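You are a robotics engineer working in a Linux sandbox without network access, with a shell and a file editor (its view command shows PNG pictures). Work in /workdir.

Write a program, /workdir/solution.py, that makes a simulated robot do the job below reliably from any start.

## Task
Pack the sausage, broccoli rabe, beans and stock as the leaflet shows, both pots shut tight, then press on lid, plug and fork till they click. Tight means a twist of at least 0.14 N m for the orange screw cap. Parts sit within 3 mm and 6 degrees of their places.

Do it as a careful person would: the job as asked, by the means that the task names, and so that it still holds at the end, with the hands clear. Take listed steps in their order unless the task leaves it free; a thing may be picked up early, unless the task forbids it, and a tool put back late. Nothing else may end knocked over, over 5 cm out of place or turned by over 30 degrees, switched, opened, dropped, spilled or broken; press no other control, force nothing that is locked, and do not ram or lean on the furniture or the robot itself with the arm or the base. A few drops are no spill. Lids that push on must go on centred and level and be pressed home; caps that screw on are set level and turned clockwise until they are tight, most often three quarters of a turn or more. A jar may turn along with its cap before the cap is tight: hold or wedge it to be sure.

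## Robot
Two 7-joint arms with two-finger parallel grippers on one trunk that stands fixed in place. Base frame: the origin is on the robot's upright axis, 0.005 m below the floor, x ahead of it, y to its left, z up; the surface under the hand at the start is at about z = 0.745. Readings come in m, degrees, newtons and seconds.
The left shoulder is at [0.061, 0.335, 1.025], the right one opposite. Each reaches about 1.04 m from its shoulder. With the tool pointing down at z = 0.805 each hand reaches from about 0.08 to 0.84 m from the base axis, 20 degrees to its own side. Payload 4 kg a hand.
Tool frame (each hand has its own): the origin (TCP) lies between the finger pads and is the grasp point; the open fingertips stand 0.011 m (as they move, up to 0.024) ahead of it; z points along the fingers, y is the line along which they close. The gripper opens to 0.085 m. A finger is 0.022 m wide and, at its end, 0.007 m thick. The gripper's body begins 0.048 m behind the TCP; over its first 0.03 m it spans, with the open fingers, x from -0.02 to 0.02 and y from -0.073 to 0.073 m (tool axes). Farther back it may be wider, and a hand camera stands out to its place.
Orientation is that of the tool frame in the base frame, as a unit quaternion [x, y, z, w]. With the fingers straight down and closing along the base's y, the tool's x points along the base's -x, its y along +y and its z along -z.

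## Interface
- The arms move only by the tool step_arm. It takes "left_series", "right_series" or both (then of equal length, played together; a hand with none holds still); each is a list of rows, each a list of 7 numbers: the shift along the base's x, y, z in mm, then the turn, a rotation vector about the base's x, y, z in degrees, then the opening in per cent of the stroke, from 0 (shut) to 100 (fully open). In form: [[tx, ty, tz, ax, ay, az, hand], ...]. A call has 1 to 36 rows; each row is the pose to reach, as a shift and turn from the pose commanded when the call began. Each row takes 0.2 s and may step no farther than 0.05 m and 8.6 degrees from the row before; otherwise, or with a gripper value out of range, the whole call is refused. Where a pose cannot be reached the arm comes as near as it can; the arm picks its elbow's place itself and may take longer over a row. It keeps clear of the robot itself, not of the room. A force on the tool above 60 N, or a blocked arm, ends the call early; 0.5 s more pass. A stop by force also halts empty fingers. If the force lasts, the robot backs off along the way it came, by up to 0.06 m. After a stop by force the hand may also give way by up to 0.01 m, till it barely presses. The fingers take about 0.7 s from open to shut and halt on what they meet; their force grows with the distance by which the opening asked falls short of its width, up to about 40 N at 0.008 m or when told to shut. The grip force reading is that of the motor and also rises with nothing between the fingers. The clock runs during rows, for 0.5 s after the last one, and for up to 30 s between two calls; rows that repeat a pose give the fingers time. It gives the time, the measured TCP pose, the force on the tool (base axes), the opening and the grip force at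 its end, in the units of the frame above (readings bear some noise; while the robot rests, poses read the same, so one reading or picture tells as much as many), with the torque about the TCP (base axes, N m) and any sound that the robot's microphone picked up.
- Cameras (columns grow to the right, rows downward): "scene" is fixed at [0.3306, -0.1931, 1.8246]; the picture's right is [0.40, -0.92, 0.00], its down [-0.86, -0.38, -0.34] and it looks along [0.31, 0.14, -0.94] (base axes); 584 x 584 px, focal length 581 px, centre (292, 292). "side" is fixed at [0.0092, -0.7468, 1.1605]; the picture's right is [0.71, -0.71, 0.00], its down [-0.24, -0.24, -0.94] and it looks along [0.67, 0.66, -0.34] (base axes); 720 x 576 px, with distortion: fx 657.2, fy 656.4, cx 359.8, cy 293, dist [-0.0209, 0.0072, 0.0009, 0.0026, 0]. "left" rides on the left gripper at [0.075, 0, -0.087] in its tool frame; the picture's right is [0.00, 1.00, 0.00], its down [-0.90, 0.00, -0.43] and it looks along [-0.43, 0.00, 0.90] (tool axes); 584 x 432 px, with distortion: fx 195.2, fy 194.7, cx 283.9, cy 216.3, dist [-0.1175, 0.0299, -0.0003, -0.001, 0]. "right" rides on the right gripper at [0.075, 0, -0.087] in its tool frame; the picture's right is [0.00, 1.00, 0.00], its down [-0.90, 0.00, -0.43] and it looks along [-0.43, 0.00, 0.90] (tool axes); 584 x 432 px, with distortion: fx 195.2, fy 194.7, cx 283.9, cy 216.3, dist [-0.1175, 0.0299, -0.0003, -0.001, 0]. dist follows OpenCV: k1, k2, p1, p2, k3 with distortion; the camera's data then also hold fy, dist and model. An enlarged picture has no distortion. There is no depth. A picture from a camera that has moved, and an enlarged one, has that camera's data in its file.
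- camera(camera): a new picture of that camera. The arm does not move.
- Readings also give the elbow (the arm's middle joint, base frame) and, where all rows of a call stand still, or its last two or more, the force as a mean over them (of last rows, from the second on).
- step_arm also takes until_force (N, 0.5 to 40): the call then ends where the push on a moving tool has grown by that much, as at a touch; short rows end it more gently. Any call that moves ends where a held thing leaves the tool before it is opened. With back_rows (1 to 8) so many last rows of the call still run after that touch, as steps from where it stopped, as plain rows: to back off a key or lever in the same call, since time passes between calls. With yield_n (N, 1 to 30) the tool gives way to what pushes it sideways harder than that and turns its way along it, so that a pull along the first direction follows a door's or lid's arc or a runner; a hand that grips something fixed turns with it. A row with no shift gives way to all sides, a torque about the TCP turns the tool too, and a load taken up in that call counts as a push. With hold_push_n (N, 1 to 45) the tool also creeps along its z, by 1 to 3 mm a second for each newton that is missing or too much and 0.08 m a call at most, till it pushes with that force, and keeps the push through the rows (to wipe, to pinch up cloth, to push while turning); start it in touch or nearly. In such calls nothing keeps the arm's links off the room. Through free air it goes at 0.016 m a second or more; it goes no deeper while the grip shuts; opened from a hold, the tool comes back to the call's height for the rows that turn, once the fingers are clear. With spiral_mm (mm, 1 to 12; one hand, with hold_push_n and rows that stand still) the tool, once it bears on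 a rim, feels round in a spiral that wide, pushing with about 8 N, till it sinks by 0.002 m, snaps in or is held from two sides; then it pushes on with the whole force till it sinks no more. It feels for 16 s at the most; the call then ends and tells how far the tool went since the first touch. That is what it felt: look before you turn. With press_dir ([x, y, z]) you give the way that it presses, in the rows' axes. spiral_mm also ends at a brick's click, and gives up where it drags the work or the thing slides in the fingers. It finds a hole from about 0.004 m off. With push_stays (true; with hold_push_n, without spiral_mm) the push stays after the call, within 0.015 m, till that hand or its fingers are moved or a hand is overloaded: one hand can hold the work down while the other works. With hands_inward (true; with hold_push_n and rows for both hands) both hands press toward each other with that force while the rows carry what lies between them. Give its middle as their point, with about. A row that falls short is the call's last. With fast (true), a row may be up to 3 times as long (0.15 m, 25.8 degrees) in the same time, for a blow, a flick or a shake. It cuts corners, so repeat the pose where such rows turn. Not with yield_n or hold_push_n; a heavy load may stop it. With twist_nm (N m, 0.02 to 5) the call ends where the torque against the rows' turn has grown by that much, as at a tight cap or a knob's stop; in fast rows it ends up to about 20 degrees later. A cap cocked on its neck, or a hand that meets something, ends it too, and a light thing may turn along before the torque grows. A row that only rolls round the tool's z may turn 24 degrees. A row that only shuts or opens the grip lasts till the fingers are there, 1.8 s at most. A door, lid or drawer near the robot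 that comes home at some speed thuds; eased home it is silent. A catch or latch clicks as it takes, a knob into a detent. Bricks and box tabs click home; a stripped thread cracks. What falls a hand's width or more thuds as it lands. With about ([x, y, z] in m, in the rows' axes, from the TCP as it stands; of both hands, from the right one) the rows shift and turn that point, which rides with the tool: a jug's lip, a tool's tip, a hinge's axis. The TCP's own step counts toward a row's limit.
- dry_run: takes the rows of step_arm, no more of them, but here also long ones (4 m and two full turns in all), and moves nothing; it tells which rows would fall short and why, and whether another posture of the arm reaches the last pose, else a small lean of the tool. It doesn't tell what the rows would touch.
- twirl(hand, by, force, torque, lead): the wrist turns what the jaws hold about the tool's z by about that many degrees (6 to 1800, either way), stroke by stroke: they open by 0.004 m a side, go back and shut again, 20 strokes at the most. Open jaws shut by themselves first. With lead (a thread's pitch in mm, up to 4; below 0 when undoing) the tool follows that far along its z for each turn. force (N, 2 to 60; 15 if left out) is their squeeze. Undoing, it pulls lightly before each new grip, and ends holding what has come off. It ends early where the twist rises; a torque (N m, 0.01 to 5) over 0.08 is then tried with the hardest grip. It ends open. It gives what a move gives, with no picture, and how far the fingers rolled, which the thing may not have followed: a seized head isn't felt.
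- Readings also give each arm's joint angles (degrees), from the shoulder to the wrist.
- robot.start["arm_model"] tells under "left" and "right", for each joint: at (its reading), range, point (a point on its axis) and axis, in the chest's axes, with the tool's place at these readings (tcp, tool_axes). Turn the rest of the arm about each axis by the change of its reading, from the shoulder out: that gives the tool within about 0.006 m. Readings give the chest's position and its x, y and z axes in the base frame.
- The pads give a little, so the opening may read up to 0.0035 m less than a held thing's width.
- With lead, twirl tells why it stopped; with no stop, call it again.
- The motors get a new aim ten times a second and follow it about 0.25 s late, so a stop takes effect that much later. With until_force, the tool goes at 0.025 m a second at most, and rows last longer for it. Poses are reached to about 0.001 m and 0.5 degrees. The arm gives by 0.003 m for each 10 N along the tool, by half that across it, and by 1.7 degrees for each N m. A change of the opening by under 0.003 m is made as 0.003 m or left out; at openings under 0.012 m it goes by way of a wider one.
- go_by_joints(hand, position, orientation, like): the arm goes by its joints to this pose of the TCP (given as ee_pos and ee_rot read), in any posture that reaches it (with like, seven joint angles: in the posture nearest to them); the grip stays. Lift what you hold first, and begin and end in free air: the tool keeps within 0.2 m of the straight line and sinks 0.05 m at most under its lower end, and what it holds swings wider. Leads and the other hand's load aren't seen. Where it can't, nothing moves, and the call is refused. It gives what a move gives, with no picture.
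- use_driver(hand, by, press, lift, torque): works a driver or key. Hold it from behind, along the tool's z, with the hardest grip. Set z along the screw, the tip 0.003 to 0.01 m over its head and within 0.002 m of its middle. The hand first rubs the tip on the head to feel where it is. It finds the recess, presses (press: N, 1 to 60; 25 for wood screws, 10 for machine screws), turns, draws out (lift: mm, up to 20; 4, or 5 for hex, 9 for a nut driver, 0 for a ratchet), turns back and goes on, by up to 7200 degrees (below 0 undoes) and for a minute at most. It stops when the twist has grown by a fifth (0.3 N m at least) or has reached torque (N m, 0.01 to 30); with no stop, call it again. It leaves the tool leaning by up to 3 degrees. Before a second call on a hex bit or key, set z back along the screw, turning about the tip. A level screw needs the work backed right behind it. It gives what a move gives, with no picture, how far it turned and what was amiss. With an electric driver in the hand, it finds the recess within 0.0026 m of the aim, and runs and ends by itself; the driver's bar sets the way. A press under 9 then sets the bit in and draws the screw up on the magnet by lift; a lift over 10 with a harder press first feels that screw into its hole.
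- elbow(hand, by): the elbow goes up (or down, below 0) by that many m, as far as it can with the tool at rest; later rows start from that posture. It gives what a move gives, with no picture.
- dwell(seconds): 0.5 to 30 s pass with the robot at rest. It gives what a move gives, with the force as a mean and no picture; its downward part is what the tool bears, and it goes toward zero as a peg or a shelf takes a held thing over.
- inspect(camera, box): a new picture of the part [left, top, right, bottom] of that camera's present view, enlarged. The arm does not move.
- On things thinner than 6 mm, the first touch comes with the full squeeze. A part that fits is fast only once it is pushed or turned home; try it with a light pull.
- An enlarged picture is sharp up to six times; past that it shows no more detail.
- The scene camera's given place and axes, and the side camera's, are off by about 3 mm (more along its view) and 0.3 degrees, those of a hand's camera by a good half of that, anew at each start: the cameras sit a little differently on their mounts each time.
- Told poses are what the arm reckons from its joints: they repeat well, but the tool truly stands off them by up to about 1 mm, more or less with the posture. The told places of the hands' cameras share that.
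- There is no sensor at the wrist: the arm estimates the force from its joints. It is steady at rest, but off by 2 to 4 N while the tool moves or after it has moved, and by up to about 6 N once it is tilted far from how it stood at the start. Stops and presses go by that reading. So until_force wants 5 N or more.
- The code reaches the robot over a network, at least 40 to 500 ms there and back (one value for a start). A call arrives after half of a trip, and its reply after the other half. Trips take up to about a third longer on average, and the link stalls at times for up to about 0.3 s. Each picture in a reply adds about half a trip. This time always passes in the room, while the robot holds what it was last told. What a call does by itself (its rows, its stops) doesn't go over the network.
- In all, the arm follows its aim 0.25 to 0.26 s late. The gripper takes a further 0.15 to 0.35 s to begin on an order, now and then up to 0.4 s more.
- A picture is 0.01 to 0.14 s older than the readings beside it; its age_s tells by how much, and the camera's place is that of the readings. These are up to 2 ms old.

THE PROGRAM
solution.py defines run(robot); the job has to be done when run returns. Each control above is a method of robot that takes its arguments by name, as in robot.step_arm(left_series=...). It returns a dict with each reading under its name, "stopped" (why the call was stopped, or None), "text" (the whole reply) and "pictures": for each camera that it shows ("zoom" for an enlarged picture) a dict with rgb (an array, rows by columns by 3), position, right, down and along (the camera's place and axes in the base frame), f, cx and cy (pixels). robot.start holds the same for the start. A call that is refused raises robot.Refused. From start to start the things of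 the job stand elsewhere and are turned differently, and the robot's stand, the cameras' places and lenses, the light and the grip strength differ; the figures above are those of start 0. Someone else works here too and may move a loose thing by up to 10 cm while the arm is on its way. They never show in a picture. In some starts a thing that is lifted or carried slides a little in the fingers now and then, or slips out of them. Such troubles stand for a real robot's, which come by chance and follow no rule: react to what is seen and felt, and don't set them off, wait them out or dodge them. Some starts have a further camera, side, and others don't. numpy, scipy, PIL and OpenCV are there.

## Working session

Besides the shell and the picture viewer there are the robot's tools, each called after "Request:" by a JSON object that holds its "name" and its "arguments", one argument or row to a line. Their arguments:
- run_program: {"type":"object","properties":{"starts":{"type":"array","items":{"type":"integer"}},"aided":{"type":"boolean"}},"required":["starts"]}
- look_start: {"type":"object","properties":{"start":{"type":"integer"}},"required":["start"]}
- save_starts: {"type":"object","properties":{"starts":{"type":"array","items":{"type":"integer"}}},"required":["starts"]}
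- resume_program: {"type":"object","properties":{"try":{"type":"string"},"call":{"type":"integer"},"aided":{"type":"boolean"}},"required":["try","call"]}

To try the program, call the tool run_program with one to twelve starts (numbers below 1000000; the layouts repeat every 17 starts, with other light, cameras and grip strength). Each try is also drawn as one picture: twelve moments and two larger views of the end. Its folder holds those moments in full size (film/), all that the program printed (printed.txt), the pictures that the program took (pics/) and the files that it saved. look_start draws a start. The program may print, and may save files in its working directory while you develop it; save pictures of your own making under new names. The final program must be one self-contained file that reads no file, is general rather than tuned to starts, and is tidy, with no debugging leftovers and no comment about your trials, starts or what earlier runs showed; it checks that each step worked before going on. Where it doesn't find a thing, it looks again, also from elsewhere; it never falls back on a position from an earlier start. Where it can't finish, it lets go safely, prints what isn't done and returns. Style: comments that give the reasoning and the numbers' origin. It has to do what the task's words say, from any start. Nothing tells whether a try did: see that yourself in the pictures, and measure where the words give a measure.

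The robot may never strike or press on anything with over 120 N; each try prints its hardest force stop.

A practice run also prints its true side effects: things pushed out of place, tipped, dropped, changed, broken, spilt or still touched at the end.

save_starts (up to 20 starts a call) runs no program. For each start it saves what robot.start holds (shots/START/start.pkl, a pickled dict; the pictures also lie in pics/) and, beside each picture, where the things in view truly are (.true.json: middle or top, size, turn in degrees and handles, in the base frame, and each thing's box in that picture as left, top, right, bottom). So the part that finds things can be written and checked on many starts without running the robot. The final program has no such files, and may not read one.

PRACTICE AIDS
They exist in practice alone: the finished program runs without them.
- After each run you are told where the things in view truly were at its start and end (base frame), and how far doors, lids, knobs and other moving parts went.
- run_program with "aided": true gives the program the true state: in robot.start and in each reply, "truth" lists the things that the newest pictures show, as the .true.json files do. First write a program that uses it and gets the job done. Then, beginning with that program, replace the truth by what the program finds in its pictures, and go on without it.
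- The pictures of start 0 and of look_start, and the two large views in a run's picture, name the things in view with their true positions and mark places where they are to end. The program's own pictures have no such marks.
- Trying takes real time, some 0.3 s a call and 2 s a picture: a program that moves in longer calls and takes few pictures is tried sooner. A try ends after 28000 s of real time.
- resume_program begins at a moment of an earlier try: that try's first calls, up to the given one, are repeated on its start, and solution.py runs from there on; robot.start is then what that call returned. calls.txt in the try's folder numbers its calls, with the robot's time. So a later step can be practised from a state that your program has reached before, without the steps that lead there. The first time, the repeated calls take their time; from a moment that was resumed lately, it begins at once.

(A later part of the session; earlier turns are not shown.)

```bash
cd /workdir; wc -l src/*; cat build.sh; cat src/10_geometry* src/20_parts*
```

```text
   129 src/10_geometry.py
   302 src/20_parts.py
   244 src/30_arm.py
   147 src/40_view.py
   285 src/50_fit.py
   509 src/60_bench.py
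   693 src/70_job.py
  2309 total
#!/bin/bash
cd /workdir
python - "$1" <<'P'
import glob,sys
s='\n\n\n'.join(open(f).read().strip('\n') for f in sorted(glob.glob('src/*.py')))+'\n'
if sys.argv[1]!='clean': s+='\n'+open('dev/spy.py').read()+open('dev/hooks.py').read()
if sys.argv[1]=='drop': s+=open('dev/drops.py').read()
open('solution.py','w').write(s);compile(s,'s','exec');print(s.count('\n'),'lines')
P
python -m pyflakes solution.py 2>/dev/null | head
"""Pack the supper box as its leaflet shows.

Order: dividers, sausages, broccoli rabe, both pots, the pots' lids, then the box lid, plug and
fork. Every part goes the same way: it is found by colour and shape, its outline is fitted in
close pictures of a hand camera, a grip is planned that suits both its spot and its place, it is
measured again in the fingers, set down by feel, and looked at once the fingers are off it.

Units are millimetres, degrees and newtons. A pose is a 4 x 4 matrix.
"""
import contextlib
import copy
import itertools
import re
from dataclasses import dataclass, replace
from functools import cached_property, lru_cache

import cv2
import numpy as np
from scipy.spatial import KDTree
from scipy.spatial.transform import Rotation


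class Setback(Exception):
    """A step did not go as planned; it may be tried again after a fresh look."""


# ------------------------------------------------------------------------------------ geometry

inv = np.linalg.inv
norm = np.linalg.norm


def shift(x=0.0, y=0.0, z=0.0):
    pose = np.eye(4)
    pose[:3, 3] = x, y, z
    return pose


def turn(x=0.0, y=0.0, z=0.0):
    """The pose that turns by this rotation vector."""
    pose = np.eye(4)
    pose[:3, :3] = cv2.Rodrigues(np.radians(np.array([x, y, z], float)))[0]
    return pose


def apply(pose, points):
    return np.asarray(points, float) @ pose[:3, :3].T + pose[:3, 3]


def moved(pose, by):
    """The pose shifted by by[:3] and turned about its own origin by by[3:], in base axes."""
    out = turn(*by[3:]) @ pose
    out[:3, 3] = pose[:3, 3] + by[:3]
    return out


def between(start, end):
    """The shift and turn that take one pose to another: the inverse of moved."""
    spin = Rotation.from_matrix(end[:3, :3] @ start[:3, :3].T).as_rotvec(degrees=True)
    return np.r_[end[:3, 3] - start[:3, 3], spin]


def apart(one, other):
    """The distance between two poses as seen from above."""
    return norm(one[:2, 3] - other[:2, 3])


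def wrap(angle, period=360):
    return (angle + period / 2) % period - period / 2


def heading(vector):
    return np.degrees(np.arctan2(vector[..., 1], vector[..., 0]))


def lean(axis):
    """The level rotation vector that tips the vertical onto this axis."""
    across = np.array([-axis[1], axis[0], 0.0])
    return across / max(norm(across), 1e-9) * np.degrees(np.arctan2(norm(across), axis[2]))


def tilt(pose):
    return np.degrees(np.arctan2(norm(pose[:2, 2]), pose[2, 2]))


def levelled(pose):
    return moved(pose, np.r_[0, 0, 0, -lean(pose[:3, 2])])


def grid(xs, ys, zs):
    return np.array(list(itertools.product(xs, ys, zs)), float)


def rings(*levels, at=(0, 0), count=64):
    """Points round the z axis, one circle for each (radius, height)."""
    angle = np.linspace(0, 2 * np.pi, count, endpoint=False)
    return np.vstack([np.c_[at[0] + radius * np.cos(angle), at[1] + radius * np.sin(angle),
                            np.full(count, height)] for radius, height in levels])


def slab(half_x, half_y, corner, *heights):
    """Points round a rectangle with rounded corners, at each height."""
    circles = rings(*[(corner, height) for height in heights], count=12)
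    return np.vstack([circles + [x * (half_x - corner), y * (half_y - corner), 0]
                      for x in (-1, 1) for y in (-1, 1)])


def block(xs, ys, zs, corner=0.0):
    """A solid: middle, half sizes and the radius of its upright edges."""
    ends = np.array([xs, ys, zs], float)
    return np.r_[ends.mean(1), np.ptp(ends, axis=1) / 2, corner]


def drum(radius, zs, at=(0, 0)):
    return block(at[0] + np.array([-radius, radius]), at[1] + np.array([-radius, radius]), zs,
                 radius)


def distance(points, solids):
    """From each point to the nearest of the solids; below zero inside one."""
    solids = np.asarray(solids)
    corner = solids[:, 6]
    beyond = np.abs(points[:, None] - solids[:, :3]) - solids[:, 3:6]

    def joined(a, b):
        return np.hypot(np.maximum(a, 0), np.maximum(b, 0)) + np.minimum(np.maximum(a, b), 0)

    level = joined(beyond[..., 0] + corner, beyond[..., 1] + corner) - corner
    return joined(level, beyond[..., 2]).min(1)
# --------------------------------------------------------------------------------------- parts

@dataclass(frozen=True)
class Colour:
    """A wedge in the plane of log(red / green) and log(blue / green). Shade and gloss move a
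    colour along the ray from grey, so the wedge lies on that ray. Light is log(green) against
    the table's. The figures are read off pictures of the parts."""
    hue: float
    strength: tuple
    light: tuple = (-9, 9)
    spread: float = 0.1
    gloss: float = 0.0      # how much paler it may be where a lamp is mirrored in it

    def match(self, tones):
        cos, sin = np.cos(np.radians(self.hue)), np.sin(np.radians(self.hue))
        along = tones[..., 0] * cos + tones[..., 1] * sin
        across = np.abs(tones[..., 1] * cos - tones[..., 0] * sin)
        width = 0.05 + self.spread * np.abs(along)
        palest = self.strength[0] - self.gloss * np.clip(tones[..., 2] * 4 - 1.2, 0, 1)
        inside = np.minimum.reduce([along - palest, self.strength[1] - along,
                                    width - across]) / (0.8 * width)
        lit = np.minimum(tones[..., 2] - self.light[0], self.light[1] - tones[..., 2]) / 0.3
        return np.float32(np.clip(0.5 + np.minimum(inside, lit), 0, 1))


BLUE = Colour(146, (0.065, 0.24))
CREAM = Colour(297, (0.02, 0.28), (-0.8, 9))
PAPER = Colour(300, (0.02, 0.17), (-0.5, 9))
WOOD = Colour(303, (0.28, 0.85), (-0.45, 9))
TEAL = Colour(183, (0.22, 1.3), spread=0.25)
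BROWN = Colour(321, (0.32, 0.85), (-1.4, 0.2))
LEAF = Colour(250, (0.19, 2.0), (-9, 0.35), spread=0.27)
BEIGE = Colour(296, (0.15, 0.45), (-0.7, 9))
YELLOW = Colour(289, (0.30, 1.6), gloss=0.16)
GREEN = Colour(237, (0.30, 1.3))
ORANGE = Colour(312, (0.60, 1.7), spread=0.13)
RED = Colour(352, (0.45, 1.6), spread=0.15)
GREY = Colour(146, (-0.06, 0.06), (-9, -0.1))
DARK = Colour(300, (-1, 1), (-9, -0.1), spread=2)


@dataclass(frozen=True, eq=False)
class Edge:
    """The outline of some convex pieces taken together. The colour lies inside it, or round it
    for a 'window'. A 'rim' is brighter than what lies outside it. A 'line' is brighter than both
    sides, and a 'crease' is any change; these are too faint to get near by. A 'face' is a crease
    round a disc that shows only from the side from which its points run anticlockwise. A 'patch'
    has edges of its own inside, so only its colour tells where it ends."""
    colour: Colour
    pieces: list
    sort: str = "body"

    def faces(self, eye):
        a, b, c = self.pieces[0][:3]
        return self.sort != "face" or np.cross(b - a, c - b) @ (eye - a) > 0


FAINT = ("line", "crease", "face")
CREASE = 4


@dataclass(frozen=True, eq=False)
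class Kind:
    """A sort of thing, with its origin under its middle. All sizes are measured in pictures."""
    name: str
    edges: list
    solids: list
    period: int = 0         # the turn after which it looks the same again; 0 if it is round
    rough: float = 0.2      # how far its outline may stray from the model
    marks: list = None      # edges that tell its two ends apart
    tips: tuple = (1, 1)    # whether its outline shows a tilt about its length, and its width
    upright: "Kind" = None  # for a part that has fallen over: the part,
    rest: np.ndarray = None     # and its pose as it lies

    @cached_property
    def points(self):
        return np.vstack([piece for edge in self.edges for piece in edge.pieces])

    @cached_property
    def shell(self):
        """Points all round the solids, no more than some 15 mm apart."""
        points = []
        for x, y, z, half_x, half_y, half_z, corner in self.solids[:5]:
            loop = cv2.convexHull(np.float32(slab(half_x, half_y, corner, 0)[:, :2]))[:, 0]
            for a, b in zip(loop, np.roll(loop, -1, axis=0)):
                for at in np.linspace(a, b, int(norm(b - a) / 15) + 1, endpoint=False):
                    points += [(x + at[0], y + at[1], z + up * half_z) for up in (-1, 1)]
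        return np.array(points)

    @cached_property
    def bounds(self):
        solids = np.array(self.solids)
        return (solids[:, :3] - solids[:, 3:6]).min(0), (solids[:, :3] + solids[:, 3:6]).max(0)

    @property
    def height(self):
        return self.bounds[1][2]

    def fallen(self, rest, period, tips=(0, 1), edges=None):
        laid = [Edge(edge.colour, [apply(rest, piece) for piece in edge.pieces], edge.sort)
                for edge in edges or self.edges]
        x, y, z = np.sort(apply(rest, self.shell), axis=0)[[0, -1]].T
        solid = block(x, y, (0, z[1]), 0 if period else x[1])
        return Kind(self.name, laid, [solid], period, self.rough, None, tips, self, rest)


@dataclass(eq=False)
class Thing:
    kind: Kind
    pose: np.ndarray
    odd: bool = False       # it may lie anyhow, so it has to be looked at from two sides
    examined: bool = False  # and that has been done
    clicked: bool = False
    corrections: int = 0    # how often it was to be set right in its place
    home: np.ndarray = None     # where it stood before the robot moved it out of the way


def capsule(radius, half_length):
    levels = [(radius * np.cos(angle), end * (half_length - radius + radius * np.sin(angle)))
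              for end in (-1, 1) for angle in np.radians([0, 20, 40, 60, 80])]
    return apply(turn(y=90), rings(*levels, count=24))


# The box's x points to its pot end and its y to the bean side; the lid's axes are the same.
LANES = (-54, 0, 54)
SLOTS = (-14.9, 52.6)
BEAN_RING, STOCK_RING, VENT = (88.8, 40), (88.8, -42), (-70, 45)
FLOOR, RIM, LID_TOP = 4.0, 56.0, 60.7

WALLS = ([block((-126, 126), (y * 85.2, y * 88), (0, RIM)) for y in (-1, 1)]
         + [block((x * 123.2, x * 126), (-88, 88), (0, RIM)) for x in (-1, 1)])
FITTINGS = ([block((-106, -34), (lane + y * 14.3, lane + y * 16.7), (0, 13))
             for lane in LANES for y in (-1, 1)]
            + [block((-8.5, 46.5), (y * 25.8, y * 28.2), (0, 13)) for y in (-1, 1)]
            + [block((x - 6.5, x + 6.5), (y * 79, y * 86), (0, 49)) for x in SLOTS for y in (-1, 1)]
            + [drum(28.4, (0, 11.3), BEAN_RING), drum(25, (0, 11.3), STOCK_RING)])

BOX = Kind("box",
           [Edge(CREAM, [slab(125.7, 87.7, 4, 4, 55.7)], "rim")],
           [block((-126, 126), (-88, 88), (0, FLOOR))] + WALLS + FITTINGS, 360,
           marks=[Edge(CREAM, [rings((28.4, 11.3), at=BEAN_RING),
                               rings((25, 11.3), at=STOCK_RING)], "rim")])
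DIVIDER = Kind("divider", [Edge(TEAL, [slab(83.8, 2, 0.8, 0.5, 45.5)])],
               [block((-84, 84), (-2, 2), (0, 46))], 180, tips=(0, 1))
SAUSAGE = Kind("sausage", [Edge(BROWN, [capsule(13.1, 47.8) + [0, 0, 12.5]])],
               [block((-47, 47), (-12, 12), (0, 25), 10)], 180, 0.6, tips=(0, 1))
BUNDLE = Kind("broccoli rabe",
              [Edge(LEAF, [rings((18.7, 4.8), (19.9, 13.6), (17.6, 23.4))], "patch")],
              [drum(20, (0, 28))], rough=0.8, tips=(0, 0))
# The pots are clear: what shows is their filling, and the bean pot's rim as a faint line.
BEANS = Kind("bean pot",
             [Edge(BEIGE, [rings((24, 0.7), (23.3, 29.1))]), Edge(BEIGE, [rings((25, 36))], "line")],
             [drum(25.5, (0, 36))], rough=0.3)
STOCK = Kind("stock pot", [Edge(YELLOW, [rings((20.2, 28.8))], "patch")],
             [drum(21, (0, 30)), drum(17.3, (30, 44))], rough=0.4)
WHOLE_STOCK = [Edge(YELLOW, [rings((20.4, 1), (20.4, 29))]),
               Edge(YELLOW, [rings((20.4, 1), (20.4, 29)), rings((17.3, 30), (17.3, 44))], "crease")]
# Their lids' outlines hardly change with a tilt; it shows in where the top or the hollow lies.
POT_LID = Kind("green lid",
               [Edge(GREEN, [rings((28.4, 0), (28.4, 13.2), (26.6, 15))]),
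                Edge(GREEN, [rings((26.6, 15))], "face"),
                Edge(GREEN, [rings((25.6, 0))[::-1]], "face")],
               [drum(28.5, (0, 15))])
CAP = Kind("orange cap",
           [Edge(ORANGE, [rings((21, 0.6), (21.3, 9), (19.9, 14.8))]),
            Edge(ORANGE, [rings((19.8, 15))], "face"),
            Edge(ORANGE, [rings((17.8, 0))[::-1]], "face")],
           [drum(21, (0, 15))])
LID = Kind("box lid",
           [Edge(TEAL, [slab(129.3, 91.3, 2, 0, 10.5)]),
            Edge(TEAL, [slab(118.5, 80.5, 0.1, 12.7)], "window")],
           [block((-130, 130), (-92, 92), (0, 12.7)), block((-40, 40), (-7, 7), (0, 34))]
           + [block((x - 4, x + 4), (y - 2, y + 2), (0, 24)) for x in (-40, 20) for y in (-43, -61)],
           360, marks=[Edge(Colour(175, (0.15, 1.3), spread=0.3), [rings((8.8, 12.7), at=VENT)])])
PLUG = Kind("plug",
            [Edge(RED, [rings((8.9, 3.5), (8.9, 7.5)), rings((6.9, 8), (6.9, 17.1), (5, 20))],
                  "patch")],
            [drum(9, (0, 20))])
FORK = Kind("fork",
            [Edge(GREY, [grid((-69.8, 24), (-6.7, 6.7), (1.5, 11)),
                         grid((23.9, 69.7), (-10.7, 10.7), (5.5, 7.5))])],
            [block((-70, 22), (-7, 7), (0, 13)), block((22, 70), (-11, 11), (0, 8))],
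            360, 0.3, tips=(0, 1))
# The rack is a plate with two pairs of rails. From afar it is known by the dividers in it.
IN_RACK = (shift(0, -20, 5), shift(0, 20, 5))
RACK = Kind("rack",
            [Edge(WOOD, [slab(50, 31.5, 0.5, 0, 5)]
                  + [apply(slot, slab(50, 8, 0.5, 0, 15)) for slot in IN_RACK])],
            [block((-51, 51), (-32, 32), (0, 5))]
            + [block((-51, 51), (y - 8, y + 8), (0, 20)) for y in (-20, 20)], 180, 0.4)
FULL_RACK = Kind("rack", [Edge(TEAL, [apply(slot, DIVIDER.points) for slot in IN_RACK])],
                 RACK.solids, 180)
# The leaflet leans back by 30 degrees; its origin is at its foot, and steps stand in for it.
LEAFLET = Kind("leaflet",
               [Edge(PAPER, [apply(shift(z=3) @ turn(y=30), grid([0], (-210, 210), (0, 300)))])],
               [block((z * 0.577, 170), (-210, 210), (0, z + 20)) for z in range(0, 260, 20)],
               360, 2.0)
BOARD = Kind("board", [Edge(WOOD, [slab(104, 98, 3, 0, 12)])],
             [block((-104, 104), (-98, 98), (0, 12))], 180, 1.2)
RING = Kind("wooden ring", [Edge(WOOD, [rings((16, 0), (16, 10))])], [drum(16, (0, 12))])
FOOD = (SAUSAGE, BUNDLE)

# How parts lie once they have fallen over. The plug rests on its flange and its knob. Which end
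# of a pot is the open one shows by the clear stretch beyond its filling.
FALLEN = {kind.upright: kind for kind in (
    DIVIDER.fallen(shift(0, 23, 2) @ turn(x=90), 180, (1, 1)),
    FORK.fallen(turn(y=-2.4) @ shift(0, 6.5, 10) @ turn(x=90), 360),
    BUNDLE.fallen(shift(-14, 0, 19) @ turn(y=90), 360, (0, 0)),
    PLUG.fallen(shift(z=7.8) @ turn(y=99) @ shift(z=-11), 360),
    POT_LID.fallen(shift(-7.5, 0, 28.5) @ turn(y=90), 360),
    CAP.fallen(shift(-7.5, 0, 21) @ turn(y=90), 360),
    BEANS.fallen(shift(-15, 0, 24.7) @ turn(y=88), 360),
    STOCK.fallen(shift(-15, 0, 21) @ turn(y=91), 360, edges=WHOLE_STOCK))}
INVERTED = {kind: kind.fallen(shift(z=kind.height) @ turn(x=180), kind.period, kind.tips,
                              WHOLE_STOCK * (kind is STOCK))
            for kind in (BUNDLE, BEANS, STOCK, POT_LID, CAP, FORK)}
# One hand can't turn these upright, so they are passed to the other.
PASSED = (FALLEN[DIVIDER], FALLEN[FORK], *INVERTED.values())


def postures(kind):
    """The kinds as which a part may be met with, as far as their outlines differ."""
    kind = kind.upright or kind
    return [kind, FALLEN[kind]] if kind in FALLEN else [kind]


@dataclass(frozen=True)
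class Hold:
    """A way to hold a kind of part."""
    tip: float              # height of the fingertips over the part's foot
    width: float            # what the jaws read on it
    squeeze: float          # the opening asked for; food dents from 7 N, and 2 mm short gives 6
    free: float             # the least opening that lets it go
    shifts: tuple = (0,)    # where along the pads the part may be taken, the best first
    pitch: float = 45       # how far the hand may lean when it puts the part in its place
    drops: tuple = (0,)     # from how high it may be let go, where the fingers lack room
    aside: float = 0        # how far off the part's middle the jaws meet
    angle: float = 0        # the pads' turn from the part's length
    feel: float = 0         # how much deeper the fingers go if they meet no ground
    cost: float = 0


HOLDS = {
    DIVIDER: [Hold(tip, 3, 0, 12, (0, -25, 25), cost=cost) for tip, cost in ((26, 0), (36, 12))],
    # Right beside the board a sausage can only be taken at half its height.
    SAUSAGE: [Hold(tip, 24, 22, 29, (0, -12, 12, -24, 24), drops=(0, 3, 5, 7, 10, 14), cost=cost)
              for tip, cost in ((7, 0), (13, 12))],
    BUNDLE: [Hold(15, 37.5, 35, 42, drops=(0, 2, 4, 7))],
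    BEANS: [Hold(24, 50, 46, 55, pitch=30)],
    STOCK: [Hold(33, 34, 29, 41, pitch=30)],
    POT_LID: [Hold(3, 57, 52, 61, pitch=30)],
    CAP: [Hold(3, 41.5, 35, 46, pitch=20)],
    LID: [Hold(15.5, 13, 0, 22), Hold(15.5, 79, 60, 85, angle=90, cost=8)],     # by its handle
    PLUG: [Hold(9.5, 13, 0, 20)],
    FORK: [Hold(2.5, 13, 0, 20, (-20,))],       # there the fingers come down between the clips
    BOX: [Hold(38, 2, 0, 12, (18, -70, 90), 30, aside=y) for y in (-86.5, 86.5)],  # by a wall
    # What is to be passed on is held so that the other hand has room: the fork by its head.
    FALLEN[DIVIDER]: [Hold(3, 44, 30, 49, (-45, 45, -65, 65, -77, 77), 20, feel=9)],
    FALLEN[FORK]: [Hold(6, 2, 0, 16, (38,))],
    INVERTED[FORK]: [Hold(2.5, 21, 0, 28, (35,))],
    INVERTED[BUNDLE]: [Hold(10, 37.5, 35, 42)],
    INVERTED[POT_LID]: [Hold(3, 57, 52, 61)],
    INVERTED[CAP]: [Hold(3, 41.5, 35, 46)],
    FALLEN[BUNDLE]: [Hold(9, 37.5, 35, 42, (4,))],
    FALLEN[BEANS]: [Hold(13, 49.5, 45, 55, (7,))],
    FALLEN[STOCK]: [Hold(9, 41.5, 36, 47, (4,))],
    FALLEN[PLUG]: [Hold(1.6, 14, 0, 22, (8,))],
}


@dataclass(frozen=True, eq=False)
class Place:
    """Where a part ends, in the box's axes."""
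    kind: Kind
    pose: np.ndarray
    proud: float = 3.0      # how much higher it may stand once it has entered its seat
    push: float = 0.0       # the first push on a part that clicks home


# The leaflet's steps in their order. Within a step the order is free.
STEPS = [
    [Place(DIVIDER, shift(x, 0, FLOOR) @ turn(z=90)) for x in SLOTS],
    [Place(SAUSAGE, shift(-70, lane, FLOOR)) for lane in LANES],
    [Place(BUNDLE, shift(18.8, lane, FLOOR)) for lane in LANES],
    [Place(BEANS, shift(*BEAN_RING, FLOOR)), Place(STOCK, shift(*STOCK_RING, FLOOR))],
    [Place(POT_LID, shift(*BEAN_RING, 30), 4.5, 18), Place(CAP, shift(*STOCK_RING, 37.5), 6.5)],
    [Place(LID, shift(z=LID_TOP - 12.7), 4.5, 30)],
    [Place(PLUG, shift(*VENT, LID_TOP - 3.5), 2.5, 20)],
    [Place(FORK, shift(10, -52, LID_TOP), 6.0, 22)],
]
PLACES = [place for step in STEPS for place in step]

# From close by a camera often sees only the box's long sides; the dividers then fix the rest.
DIVIDED_BOX = Kind("box", BOX.edges + [Edge(TEAL, [apply(place.pose, DIVIDER.points)])
                                       for place in STEPS[0]], BOX.solids, 360)

HOVER = 60.0        # the hand looks at a part, and comes down on it, from this far above
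CAP_START = 40.0    # the cap's first turn, in the jaws; there is no room for them to go round
ON_CAP = 18.0       # the opening at which both fingertips stand on the cap's top
STRAY = 45.0        # how far the box may end from where it stood; the task allows 50
NEAR_ENOUGH = 0.8   # share of the allowed offset; the rest is for the error in measuring it
TIGHT = 0.16        # N m; the task asks for 0.14
```

```bash
cd /workdir; cat src/30_arm* src/40_view*
```

```text
# ---------------------------------------------------------------------------------------- arms

DOWN = turn(x=180)          # fingers straight down, camera toward +x
STROKE = 85.0
PAD_HALF = 11.0             # half a finger's width
PAD_THICK = 7.5
WRIST = 309.6               # from the wrist's centre to the TCP, by the arm model
SPAN = (252.0, 729.0)       # shoulder to wrist with the elbow just inside its range of 2..145
TWIST_LIMIT = 160.0         # the last joint stops at 175
BEND_LIMIT = 108.0          # the wrist bends to 117
UPPER_ARM, FOREARM = 420.8, 314.3


def tip_ahead(gap):
    """How far the fingertips stand ahead of the TCP: they swing on 57.5 mm links, from 11 mm
    when open to 24 mm when shut."""
    return np.sqrt(57.5 ** 2 - (gap / 2 - 5.7) ** 2) - 33.0


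def hand_pieces(gap):
    """The corners of the gripper's convex pieces in the tool frame, as its camera shows them:
    a pad, its narrower back, and the knuckle that flares out from 38 mm above the tip."""
    tip, inner = tip_ahead(gap), gap / 2
    finger = [grid((-PAD_HALF, PAD_HALF), (inner, inner + PAD_THICK), (tip, tip - 37.5)),
              grid((-7.5, 7.5), (inner + PAD_THICK, inner + 13.3), (tip - 6.5, tip - 38)),
              np.vstack([grid((-13.5, 13.5), (inner + 2, inner + 13.3), [tip - 38]),
                         grid((-13.5, 13.5), (inner + 2, inner + 31.5), [tip - 48])]),
              np.vstack([grid((-20, 20), (inner + 2, inner + 31.5), [tip - 48]),
                         grid((-20, 20), (5, max(63, inner + 31.5)), [-80])])]
    return finger + [piece * [1, -1, 1] for piece in finger] + [
        grid((-20, 20), (-40, 40), (-48, -80))]


@lru_cache(maxsize=None)
def hand_points(gap):
    """Points on the hand for clearance checks: close enough on the fingers that no rib of the
    box fits between two of them, sparser on the palm, the wrist and the camera."""
    points = []
    for piece in hand_pieces(gap):
        for a, b in itertools.combinations(range(8), 2):
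            if a ^ b in (1, 2, 4):
                low = min(piece[a, 2], piece[b, 2]) > tip_ahead(gap) - 49
                count = int(norm(piece[a] - piece[b]) / (3.5 if low else 12)) + 2
                points.append(np.linspace(piece[a], piece[b], count))
    camera = grid((-23, 0, 23), (-23, 0, 23), (2, -26))
    points += [rings((40, -78), (48, -130), (48, -190), (48, -250), count=10),
               apply(shift(75, 0, -87) @ turn(y=-25.5), camera)]
    return np.unique(np.vstack(points).round(2), axis=0)


class Arm:
    """One arm. It keeps the commanded pose, because rows count from that and not from the
    measured one."""

    def __init__(self, robot, side):
        self.robot, self.side = robot, side
        self.reading = robot.start
        self.aim, self.opening = self.pose, min(self.gap, STROKE)
        self.clicks = 0
        self.hold = None        # how the jaws last shut on a part
        self.outward = outward = 1 if side == "left" else -1
        self.shoulder = np.array([60.0, 330.0 * outward, 1024.7])
        # Beside the trunk the arm hides nothing of the table from the scene camera.
        self.home = shift(250, 650 * outward, 1000) @ turn(z=60 * outward) @ DOWN

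    def read(self, name):
        return np.array(self.reading[f"{self.side}_{name}"], float)

    @property
    def pose(self):
        pose = shift(*self.read("ee_pos") * 1000)
        pose[:3, :3] = Rotation.from_quat(self.read("ee_rot")).as_matrix()
        return pose

    @property
    def gap(self):
        return float(self.read("finger_gap")) * 1000

    @property
    def force(self):
        return self.read("wrist_force")

    def twist(self, poses):
        """The tool's turn against the line from the shoulder: near enough the last joint's."""
        yaw = np.arctan2(poses[..., 1, 0] + poses[..., 0, 1], poses[..., 0, 0] - poses[..., 1, 1])
        return wrap(np.degrees(yaw) - heading(poses[..., :3, 3] - self.shoulder))

    def polar(self, pose):
        """Azimuth, radius and height about the shoulder, then the tool's lean and twist."""
        offset = pose[:2, 3] - self.shoulder[:2]
        tipped = lean(apply(turn(z=-heading(offset)), -pose[:3, 2]))
        return np.r_[heading(offset), norm(offset), pose[2, 3], tipped[:2], self.twist(pose)]

    def from_polar(self, azimuth, radius, height, lean_x, lean_y, twist):
        return (shift(*self.shoulder[:2]) @ turn(z=azimuth) @ shift(radius, 0, height)
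                @ turn(lean_x, lean_y) @ turn(z=twist) @ DOWN)

    def wrist(self, poses):
        return poses[..., :3, 3] - WRIST * poses[..., :3, 2] - self.shoulder

    def reaches(self, poses, rise=0.0, spare=0.0):
        """Whether each pose, and the one that much above it, can be had with the elbow up."""
        wrist = self.wrist(poses)
        spans = norm([wrist, wrist + [0, 0, rise]], axis=-1)
        span = np.clip(spans[0], *SPAN)[..., None]
        along = wrist / span
        up = np.array([0, 0, 1.0]) - along[..., 2:] * along
        cos = (FOREARM ** 2 + span ** 2 - UPPER_ARM ** 2) / (2 * FOREARM * span)
        forearm = cos * along - np.sqrt(1 - cos ** 2) * up / norm(up, axis=-1, keepdims=True)
        return (((spans > SPAN[0] + spare) & (spans < SPAN[1] - spare)).all(0)
                & ((forearm * poses[..., :3, 2]).sum(-1) > np.cos(np.radians(BEND_LIMIT)))
                & (np.abs(self.twist(poses)) < TWIST_LIMIT - spare))

    def within_reach(self, pose):
        """The pose, drawn level toward the shoulder or away from it as far as the arm needs."""
        wrist = self.wrist(pose)
        span = np.clip(norm(wrist), SPAN[0] + 2, SPAN[1] - 2)
        level = np.sqrt(span ** 2 - wrist[2] ** 2)
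        return shift(*wrist[:2] * (level / norm(wrist[:2]) - 1)) @ pose

    def follow(self, poses, **guards):
        """Goes through the poses, one row each. False if it was stopped on the way."""
        for first in range(0, len(poses), 24):      # keeps a call's turn under half a circle
            some = poses[first:first + 24]
            rows = [[*map(float, between(self.aim, pose)), float(self.opening / STROKE * 100)]
                    for pose in some]
            self.reading = self.robot.step_arm(**{f"{self.side}_series": rows}, **guards)
            text = self.reading["text"]
            self.clicks += bool(re.search("^heard.*(snap|click)", text, re.MULTILINE))
            if self.reading["stopped"] or "out of reach" in text:
                self.aim = self.pose
                return False
            self.aim = some[-1]
        return True

    def towards(self, goal, step):
        way = between(self.aim, goal)
        count = int(max(norm(way[:3]) / step, norm(way[3:]) / 7)) + 1
        return [moved(self.aim, way * (row + 1) / count) for row in range(count)]

    def line(self, goal, step=15.0, rest=1, **guards):
        """Goes straight to the goal and rests there for some rows, as the arm follows late."""
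        return self.follow(self.towards(goal, step) + [goal] * rest, **guards)

    def route(self, goal, height, inward=0.0):
        """Poses up to the height, round the shoulder and down to the goal, bowed inward by that
        much. Going by azimuth and twist keeps the last joint off its stop; starting and ending
        softly keeps open pots calm."""
        start, end = self.polar(self.aim), self.polar(goal)
        if abs(start[5]) > 140 and start[5] * self.outward * self.read("joint angles")[6] > 0:
            start[5] -= 360 * np.sign(start[5])     # the joint is wound the other way round
        corners = np.array([start, start, end, end])
        corners[1:3, 2] = np.maximum(corners[1:3, 2], height)
        poses = []
        for a, b, bow in zip(corners, corners[1:], (0, inward, 0)):
            way = b - a
            length = norm([np.radians(way[0]) * max(a[1], b[1]), abs(way[1]) + np.pi * bow, way[2]])
            angle = abs(way[0] + way[5]) + norm(way[3:5]) + abs(way[0]) * np.radians(
                max(norm(a[3:5]), norm(b[3:5])))
            if length > 0.5 or angle > 0.2:
                speed = np.convolve(np.ones(int(max(length / 40, angle / 6.5)) + 1), np.ones(3))
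                for share in np.cumsum(speed) / speed.sum():
                    polar = a + way * share
                    polar[1] -= bow * np.sin(np.pi * share)
                    poses.append(self.within_reach(self.from_polar(*polar)))
        return poses + [goal] * 2

    def lower(self, goal, slow):
        """Straight down to the goal or to a touch, the last stretch at 7 mm a second so that the
        touch is gentle. 6 N is just above what the force reading strays by."""
        slow = np.clip(self.aim[2, 3] - goal[2, 3], 0, slow)
        poses = [shift(z=height) @ goal for height in np.arange(0, slow, 1.4)[::-1]]
        return self.follow(self.towards(shift(z=slow) @ goal, 5) + poses + [goal], until_force=6.0)

    def rise(self, by):
        return self.line(self.within_reach(shift(z=by) @ self.aim))

    def loaded(self, force):
        """The aim that makes the tool, now just touching, push down with about that force.
        The arm gives by 1 mm for each newton at 870 mm from the shoulder and less nearer in. It
        also gives outward; aiming a third as far inward keeps the box from sliding."""
        azimuth, radius = self.polar(self.aim)[:2]
        depth = force * radius / 870
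        return shift(*apply(turn(z=azimuth), [-0.33 * depth, 0, -depth])) @ self.aim

    def push(self, force):
        """Pushes what the jaws hold down, then eases off where it has got to."""
        start = self.aim
        self.line(self.loaded(force), step=4)
        self.line(shift(z=min(self.pose[2, 3] - start[2, 3], 0)) @ start, step=8)

    def press(self, force):
        """One push, too short for the arm to take itself for blocked, and back to a bare touch."""
        start, way = self.aim, between(self.aim, self.loaded(force))
        shares = (0.15, 0.35, 0.55, 0.8, 1, 1, 0.6, 0.3, 0.1, 0)
        if not self.follow([moved(start, way * share) for share in shares]):
            self.line(start)

    def jaws(self, gap):
        """Sets the opening and waits for the fingers, which may begin up to 0.75 s late."""
        gap = min(gap, STROKE)
        if abs(gap - self.opening) < 0.1:
            return
        self.opening = gap
        self.follow([self.aim] * 3)
        for _ in range(4):
            before = self.gap
            if abs(before - gap) < 1 and self.read("gripper_force") < 3:
                break
            self.follow([self.aim])
            if abs(self.gap - before) < 0.4:
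                break

    def grip(self, hold):
        """Shuts the jaws on a part no harder than it needs: a bundle is up to 4 mm narrower one
        way than another. The jaws make no step under 3 mm, so each new try starts from open."""
        self.hold = hold
        for tighter in (0, 1.2, 2.4, 3.6) if hold.squeeze else (0,):
            if tighter:
                self.jaws(hold.free)
            self.jaws(hold.squeeze - tighter)
            if self.read("gripper_force") > 4.6:
                break
        if not self.holds():
            self.jaws(hold.free)
        return self.holds()

    def holds(self):
        return (max(0.87 * self.hold.width - 1.5, 0.6) < self.gap < self.hold.width + 5.5
                and self.read("gripper_force") > 2)

    def raise_elbow(self):
        """Turning the tool lets the elbow sink sideways; the reach checks assume it is up."""
        if abs(self.read("joint angles")[2]) > 20 and apart(self.aim, self.home) > 20:
            self.reading = self.robot.elbow(hand=self.side, by=0.3)

    def unwind(self):
        """At home: back to the plain posture, shoulder forward and elbow up. A move by the joints
        swings the hand about, so it is made nowhere else."""
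        self.reading = self.robot.go_by_joints(
            hand=self.side, position=(self.home[:3, 3] / 1000).tolist(),
            orientation=Rotation.from_matrix(self.home[:3, :3]).as_quat().tolist(),
            like=[-60.0 * self.outward, 11.0, 0.0, 103.0, 0.0, 66.0, 0.0])
        self.aim = self.pose if self.reading["stopped"] else self.home
# ------------------------------------------------------------------------------------- cameras

def camera_pose(picture):
    pose = shift(*np.array(picture["position"], float) * 1000)
    pose[:3, :3] = np.array([picture["right"], picture["down"], picture["along"]], float).T
    return pose


def project(picture, pose, points):
    """Where points fall in a picture; those behind the lens land far outside it."""
    x, y, depth = apply(inv(pose), points).T
    x, y = x / np.maximum(depth, 1e-3), y / np.maximum(depth, 1e-3)
    if picture.get("dist") is not None:
        k1, k2, p1, p2, k3 = picture["dist"]
        r2 = np.minimum(x * x + y * y, 9.0)
        radial = 1 + r2 * (k1 + r2 * (k2 + r2 * k3))
        x, y = (x * radial + 2 * p1 * x * y + p2 * (r2 + 2 * x * x),
                y * radial + 2 * p2 * x * y + p1 * (r2 + 2 * y * y))
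    pixels = np.c_[x * picture["f"] + picture["cx"],
                   y * picture.get("fy", picture["f"]) + picture["cy"]]
    return np.clip(pixels - 0.5, -2e4, 2e4)


def sample(image, pixels):
    return cv2.remap(image, np.float32(pixels), None, cv2.INTER_LINEAR,
                     borderMode=cv2.BORDER_REPLICATE)


class View:
    """A picture with the place of its camera."""

    def __init__(self, camera, picture, pose, covers):
        self.camera, self.picture = camera, picture
        self.screens = []       # (pose, solids) that may stand between the camera and a part
        self.contrast = 1.0     # what is left of it where the picture is taken through the lid
        self.place(pose)
        self.rgb = cv2.GaussianBlur(np.asarray(picture["rgb"], np.float32), (0, 0), 0.8)
        self.size = np.array(self.rgb.shape[1::-1])
        self.covered = cv2.dilate(self.paint(covers), np.ones((5, 5), np.uint8))
        self.table = np.ones_like(self.covered)     # where things are sought

    def place(self, pose):
        self.pose, self.eye = pose, pose[:3, 3]

    def pixels(self, points):
        return project(self.picture, self.pose, points)

    def colours(self, points):
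        """The picture at a sheet of points."""
        return sample(self.rgb, self.pixels(points.reshape(-1, 3)).reshape(*points.shape[:2], 2))

    def tones(self, colours):
        red, green, blue = np.moveaxis(np.log(colours + 8), -1, 0)     # 8 tames grain in the dark
        return np.stack([red - green, blue - green, green], -1) - self.camera.cast

    def paint(self, pieces):
        """A mask of the convex pieces."""
        mask = np.zeros(self.rgb.shape[:2], np.uint8)
        for piece in pieces:
            cv2.fillConvexPoly(mask, cv2.convexHull(np.int32(self.pixels(piece).round())), 1)
        return mask

    def under(self, mask, pixels):
        column, row = np.clip(pixels.round(), 0, self.size - 1).astype(int).T
        return mask[row, column] > 0

    def shows(self, pixels):
        inside = ((pixels > 2) & (pixels < self.size - 3)).all(1)
        return inside & ~self.under(self.covered, pixels)

    def screened(self, points):
        rays = (self.eye - points) / norm(self.eye - points, axis=1, keepdims=True)
        steps = (points[:, None] + np.arange(4, 75, 4)[:, None] * rays[:, None]).reshape(-1, 3)
        hidden = np.zeros(len(steps), bool)
        for pose, solids in self.screens:
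            hidden |= distance(apply(inv(pose), steps), solids) < 1
        return hidden.reshape(len(points), -1).any(1)

    def cover(self, kind, pose):
        """Leaves a thing out of all that is sought in this picture from now on, but not where
        other things may lie on it."""
        if kind not in (BOX, BOARD, RACK):
            self.covered |= cv2.dilate(np.uint8(figure(kind, pose, self.paint)[0]),
                                       np.ones((3, 3), np.uint8))

    def keep_to_table(self, level):
        """Leaves out what lies over 40 mm beyond the blue table top, such as other tables."""
        blue = np.uint8(BLUE.match(self.tones(cv2.blur(self.rgb, (5, 5)))) > 0.5)
        blue = cv2.morphologyEx(blue, cv2.MORPH_OPEN, np.ones((7, 7), np.uint8))
        _, labels, stats, _ = cv2.connectedComponentsWithStats(blue)
        areas = np.r_[0, stats[1:, cv2.CC_STAT_AREA]]
        self.table = np.zeros_like(blue)
        if areas.any():
            hull = cv2.convexHull(cv2.findNonZero(np.uint8(areas[labels] > areas.max() / 20)))
            margin = 40 * self.picture["f"] / (self.eye[2] - level)
            cv2.polylines(cv2.fillConvexPoly(self.table, hull, 1), [hull], True, 1, int(2 * margin))


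class Camera:
    """The scene camera, or the one on an arm's hand."""

    def __init__(self, robot, name, arm=None):
        self.robot, self.name, self.arm = robot, name, arm
        self.lens = robot.start["pictures"][name]
        self.mount = inv(self.carrier) @ camera_pose(self.lens)
        self.stood = self.carrier       # the carrier's pose at the last picture
        self.error = np.eye(4)          # takes the told place to the true one, in carrier axes
        self.cast = np.zeros(3)

    @property
    def carrier(self):
        return self.arm.pose if self.arm else np.eye(4)

    def look(self, points=None, margin=0.0):
        """A new picture; with points, one enlarged round them."""
        if points is None:
            picture = self.robot.camera(camera=self.name)["pictures"][self.name]
        else:
            pose = self.carrier @ self.mount
            size = np.array(np.shape(self.lens["rgb"])[1::-1])
            pixels = np.clip(project(self.lens, pose, points), 0, size)
            border = 2 * margin * self.lens["f"] / norm(points.mean(0) - pose[:3, 3])
            share = np.clip(((np.ptp(pixels, axis=0) + border) / size).max(), 1 / 6, 1)
            corner = np.clip((pixels.min(0) + pixels.max(0) - share * size) / 2,
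                             0, (1 - share) * size)
            box = [int(edge) for edge in (*corner, *(corner + share * size))]
            picture = self.robot.inspect(camera=self.name, box=box)["pictures"]["zoom"]
        # The picture is newer than the last reading, so it tells better where the hand rests.
        self.stood = camera_pose(picture) @ inv(self.mount)
        covers = hand_pieces(self.arm.gap) if self.arm else []
        return View(self, picture, self.stood @ self.error @ self.mount,
                    [apply(self.stood, piece) for piece in covers])

    def balance(self, view):
        """Takes this camera's colour cast and brightness from the table top, which is the bluest
        of the colours that fill much of a picture."""
        pixels = cv2.blur(view.rgb, (5, 5))[view.covered == 0][::23]
        offs = view.tones(pixels) - [-0.12, 0.08, 0]

        def like(off):
            return offs[norm(offs[:, :2] - off[:2], axis=1) < 0.035]

        common = [off for off in offs[::29] if len(like(off)) > 0.04 * len(offs)]
        off = max(common or offs[:1], key=lambda off: off[1] - off[0])
        for _ in range(5):
            off = np.median(like(off), axis=0)
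        self.cast = self.cast + off
```

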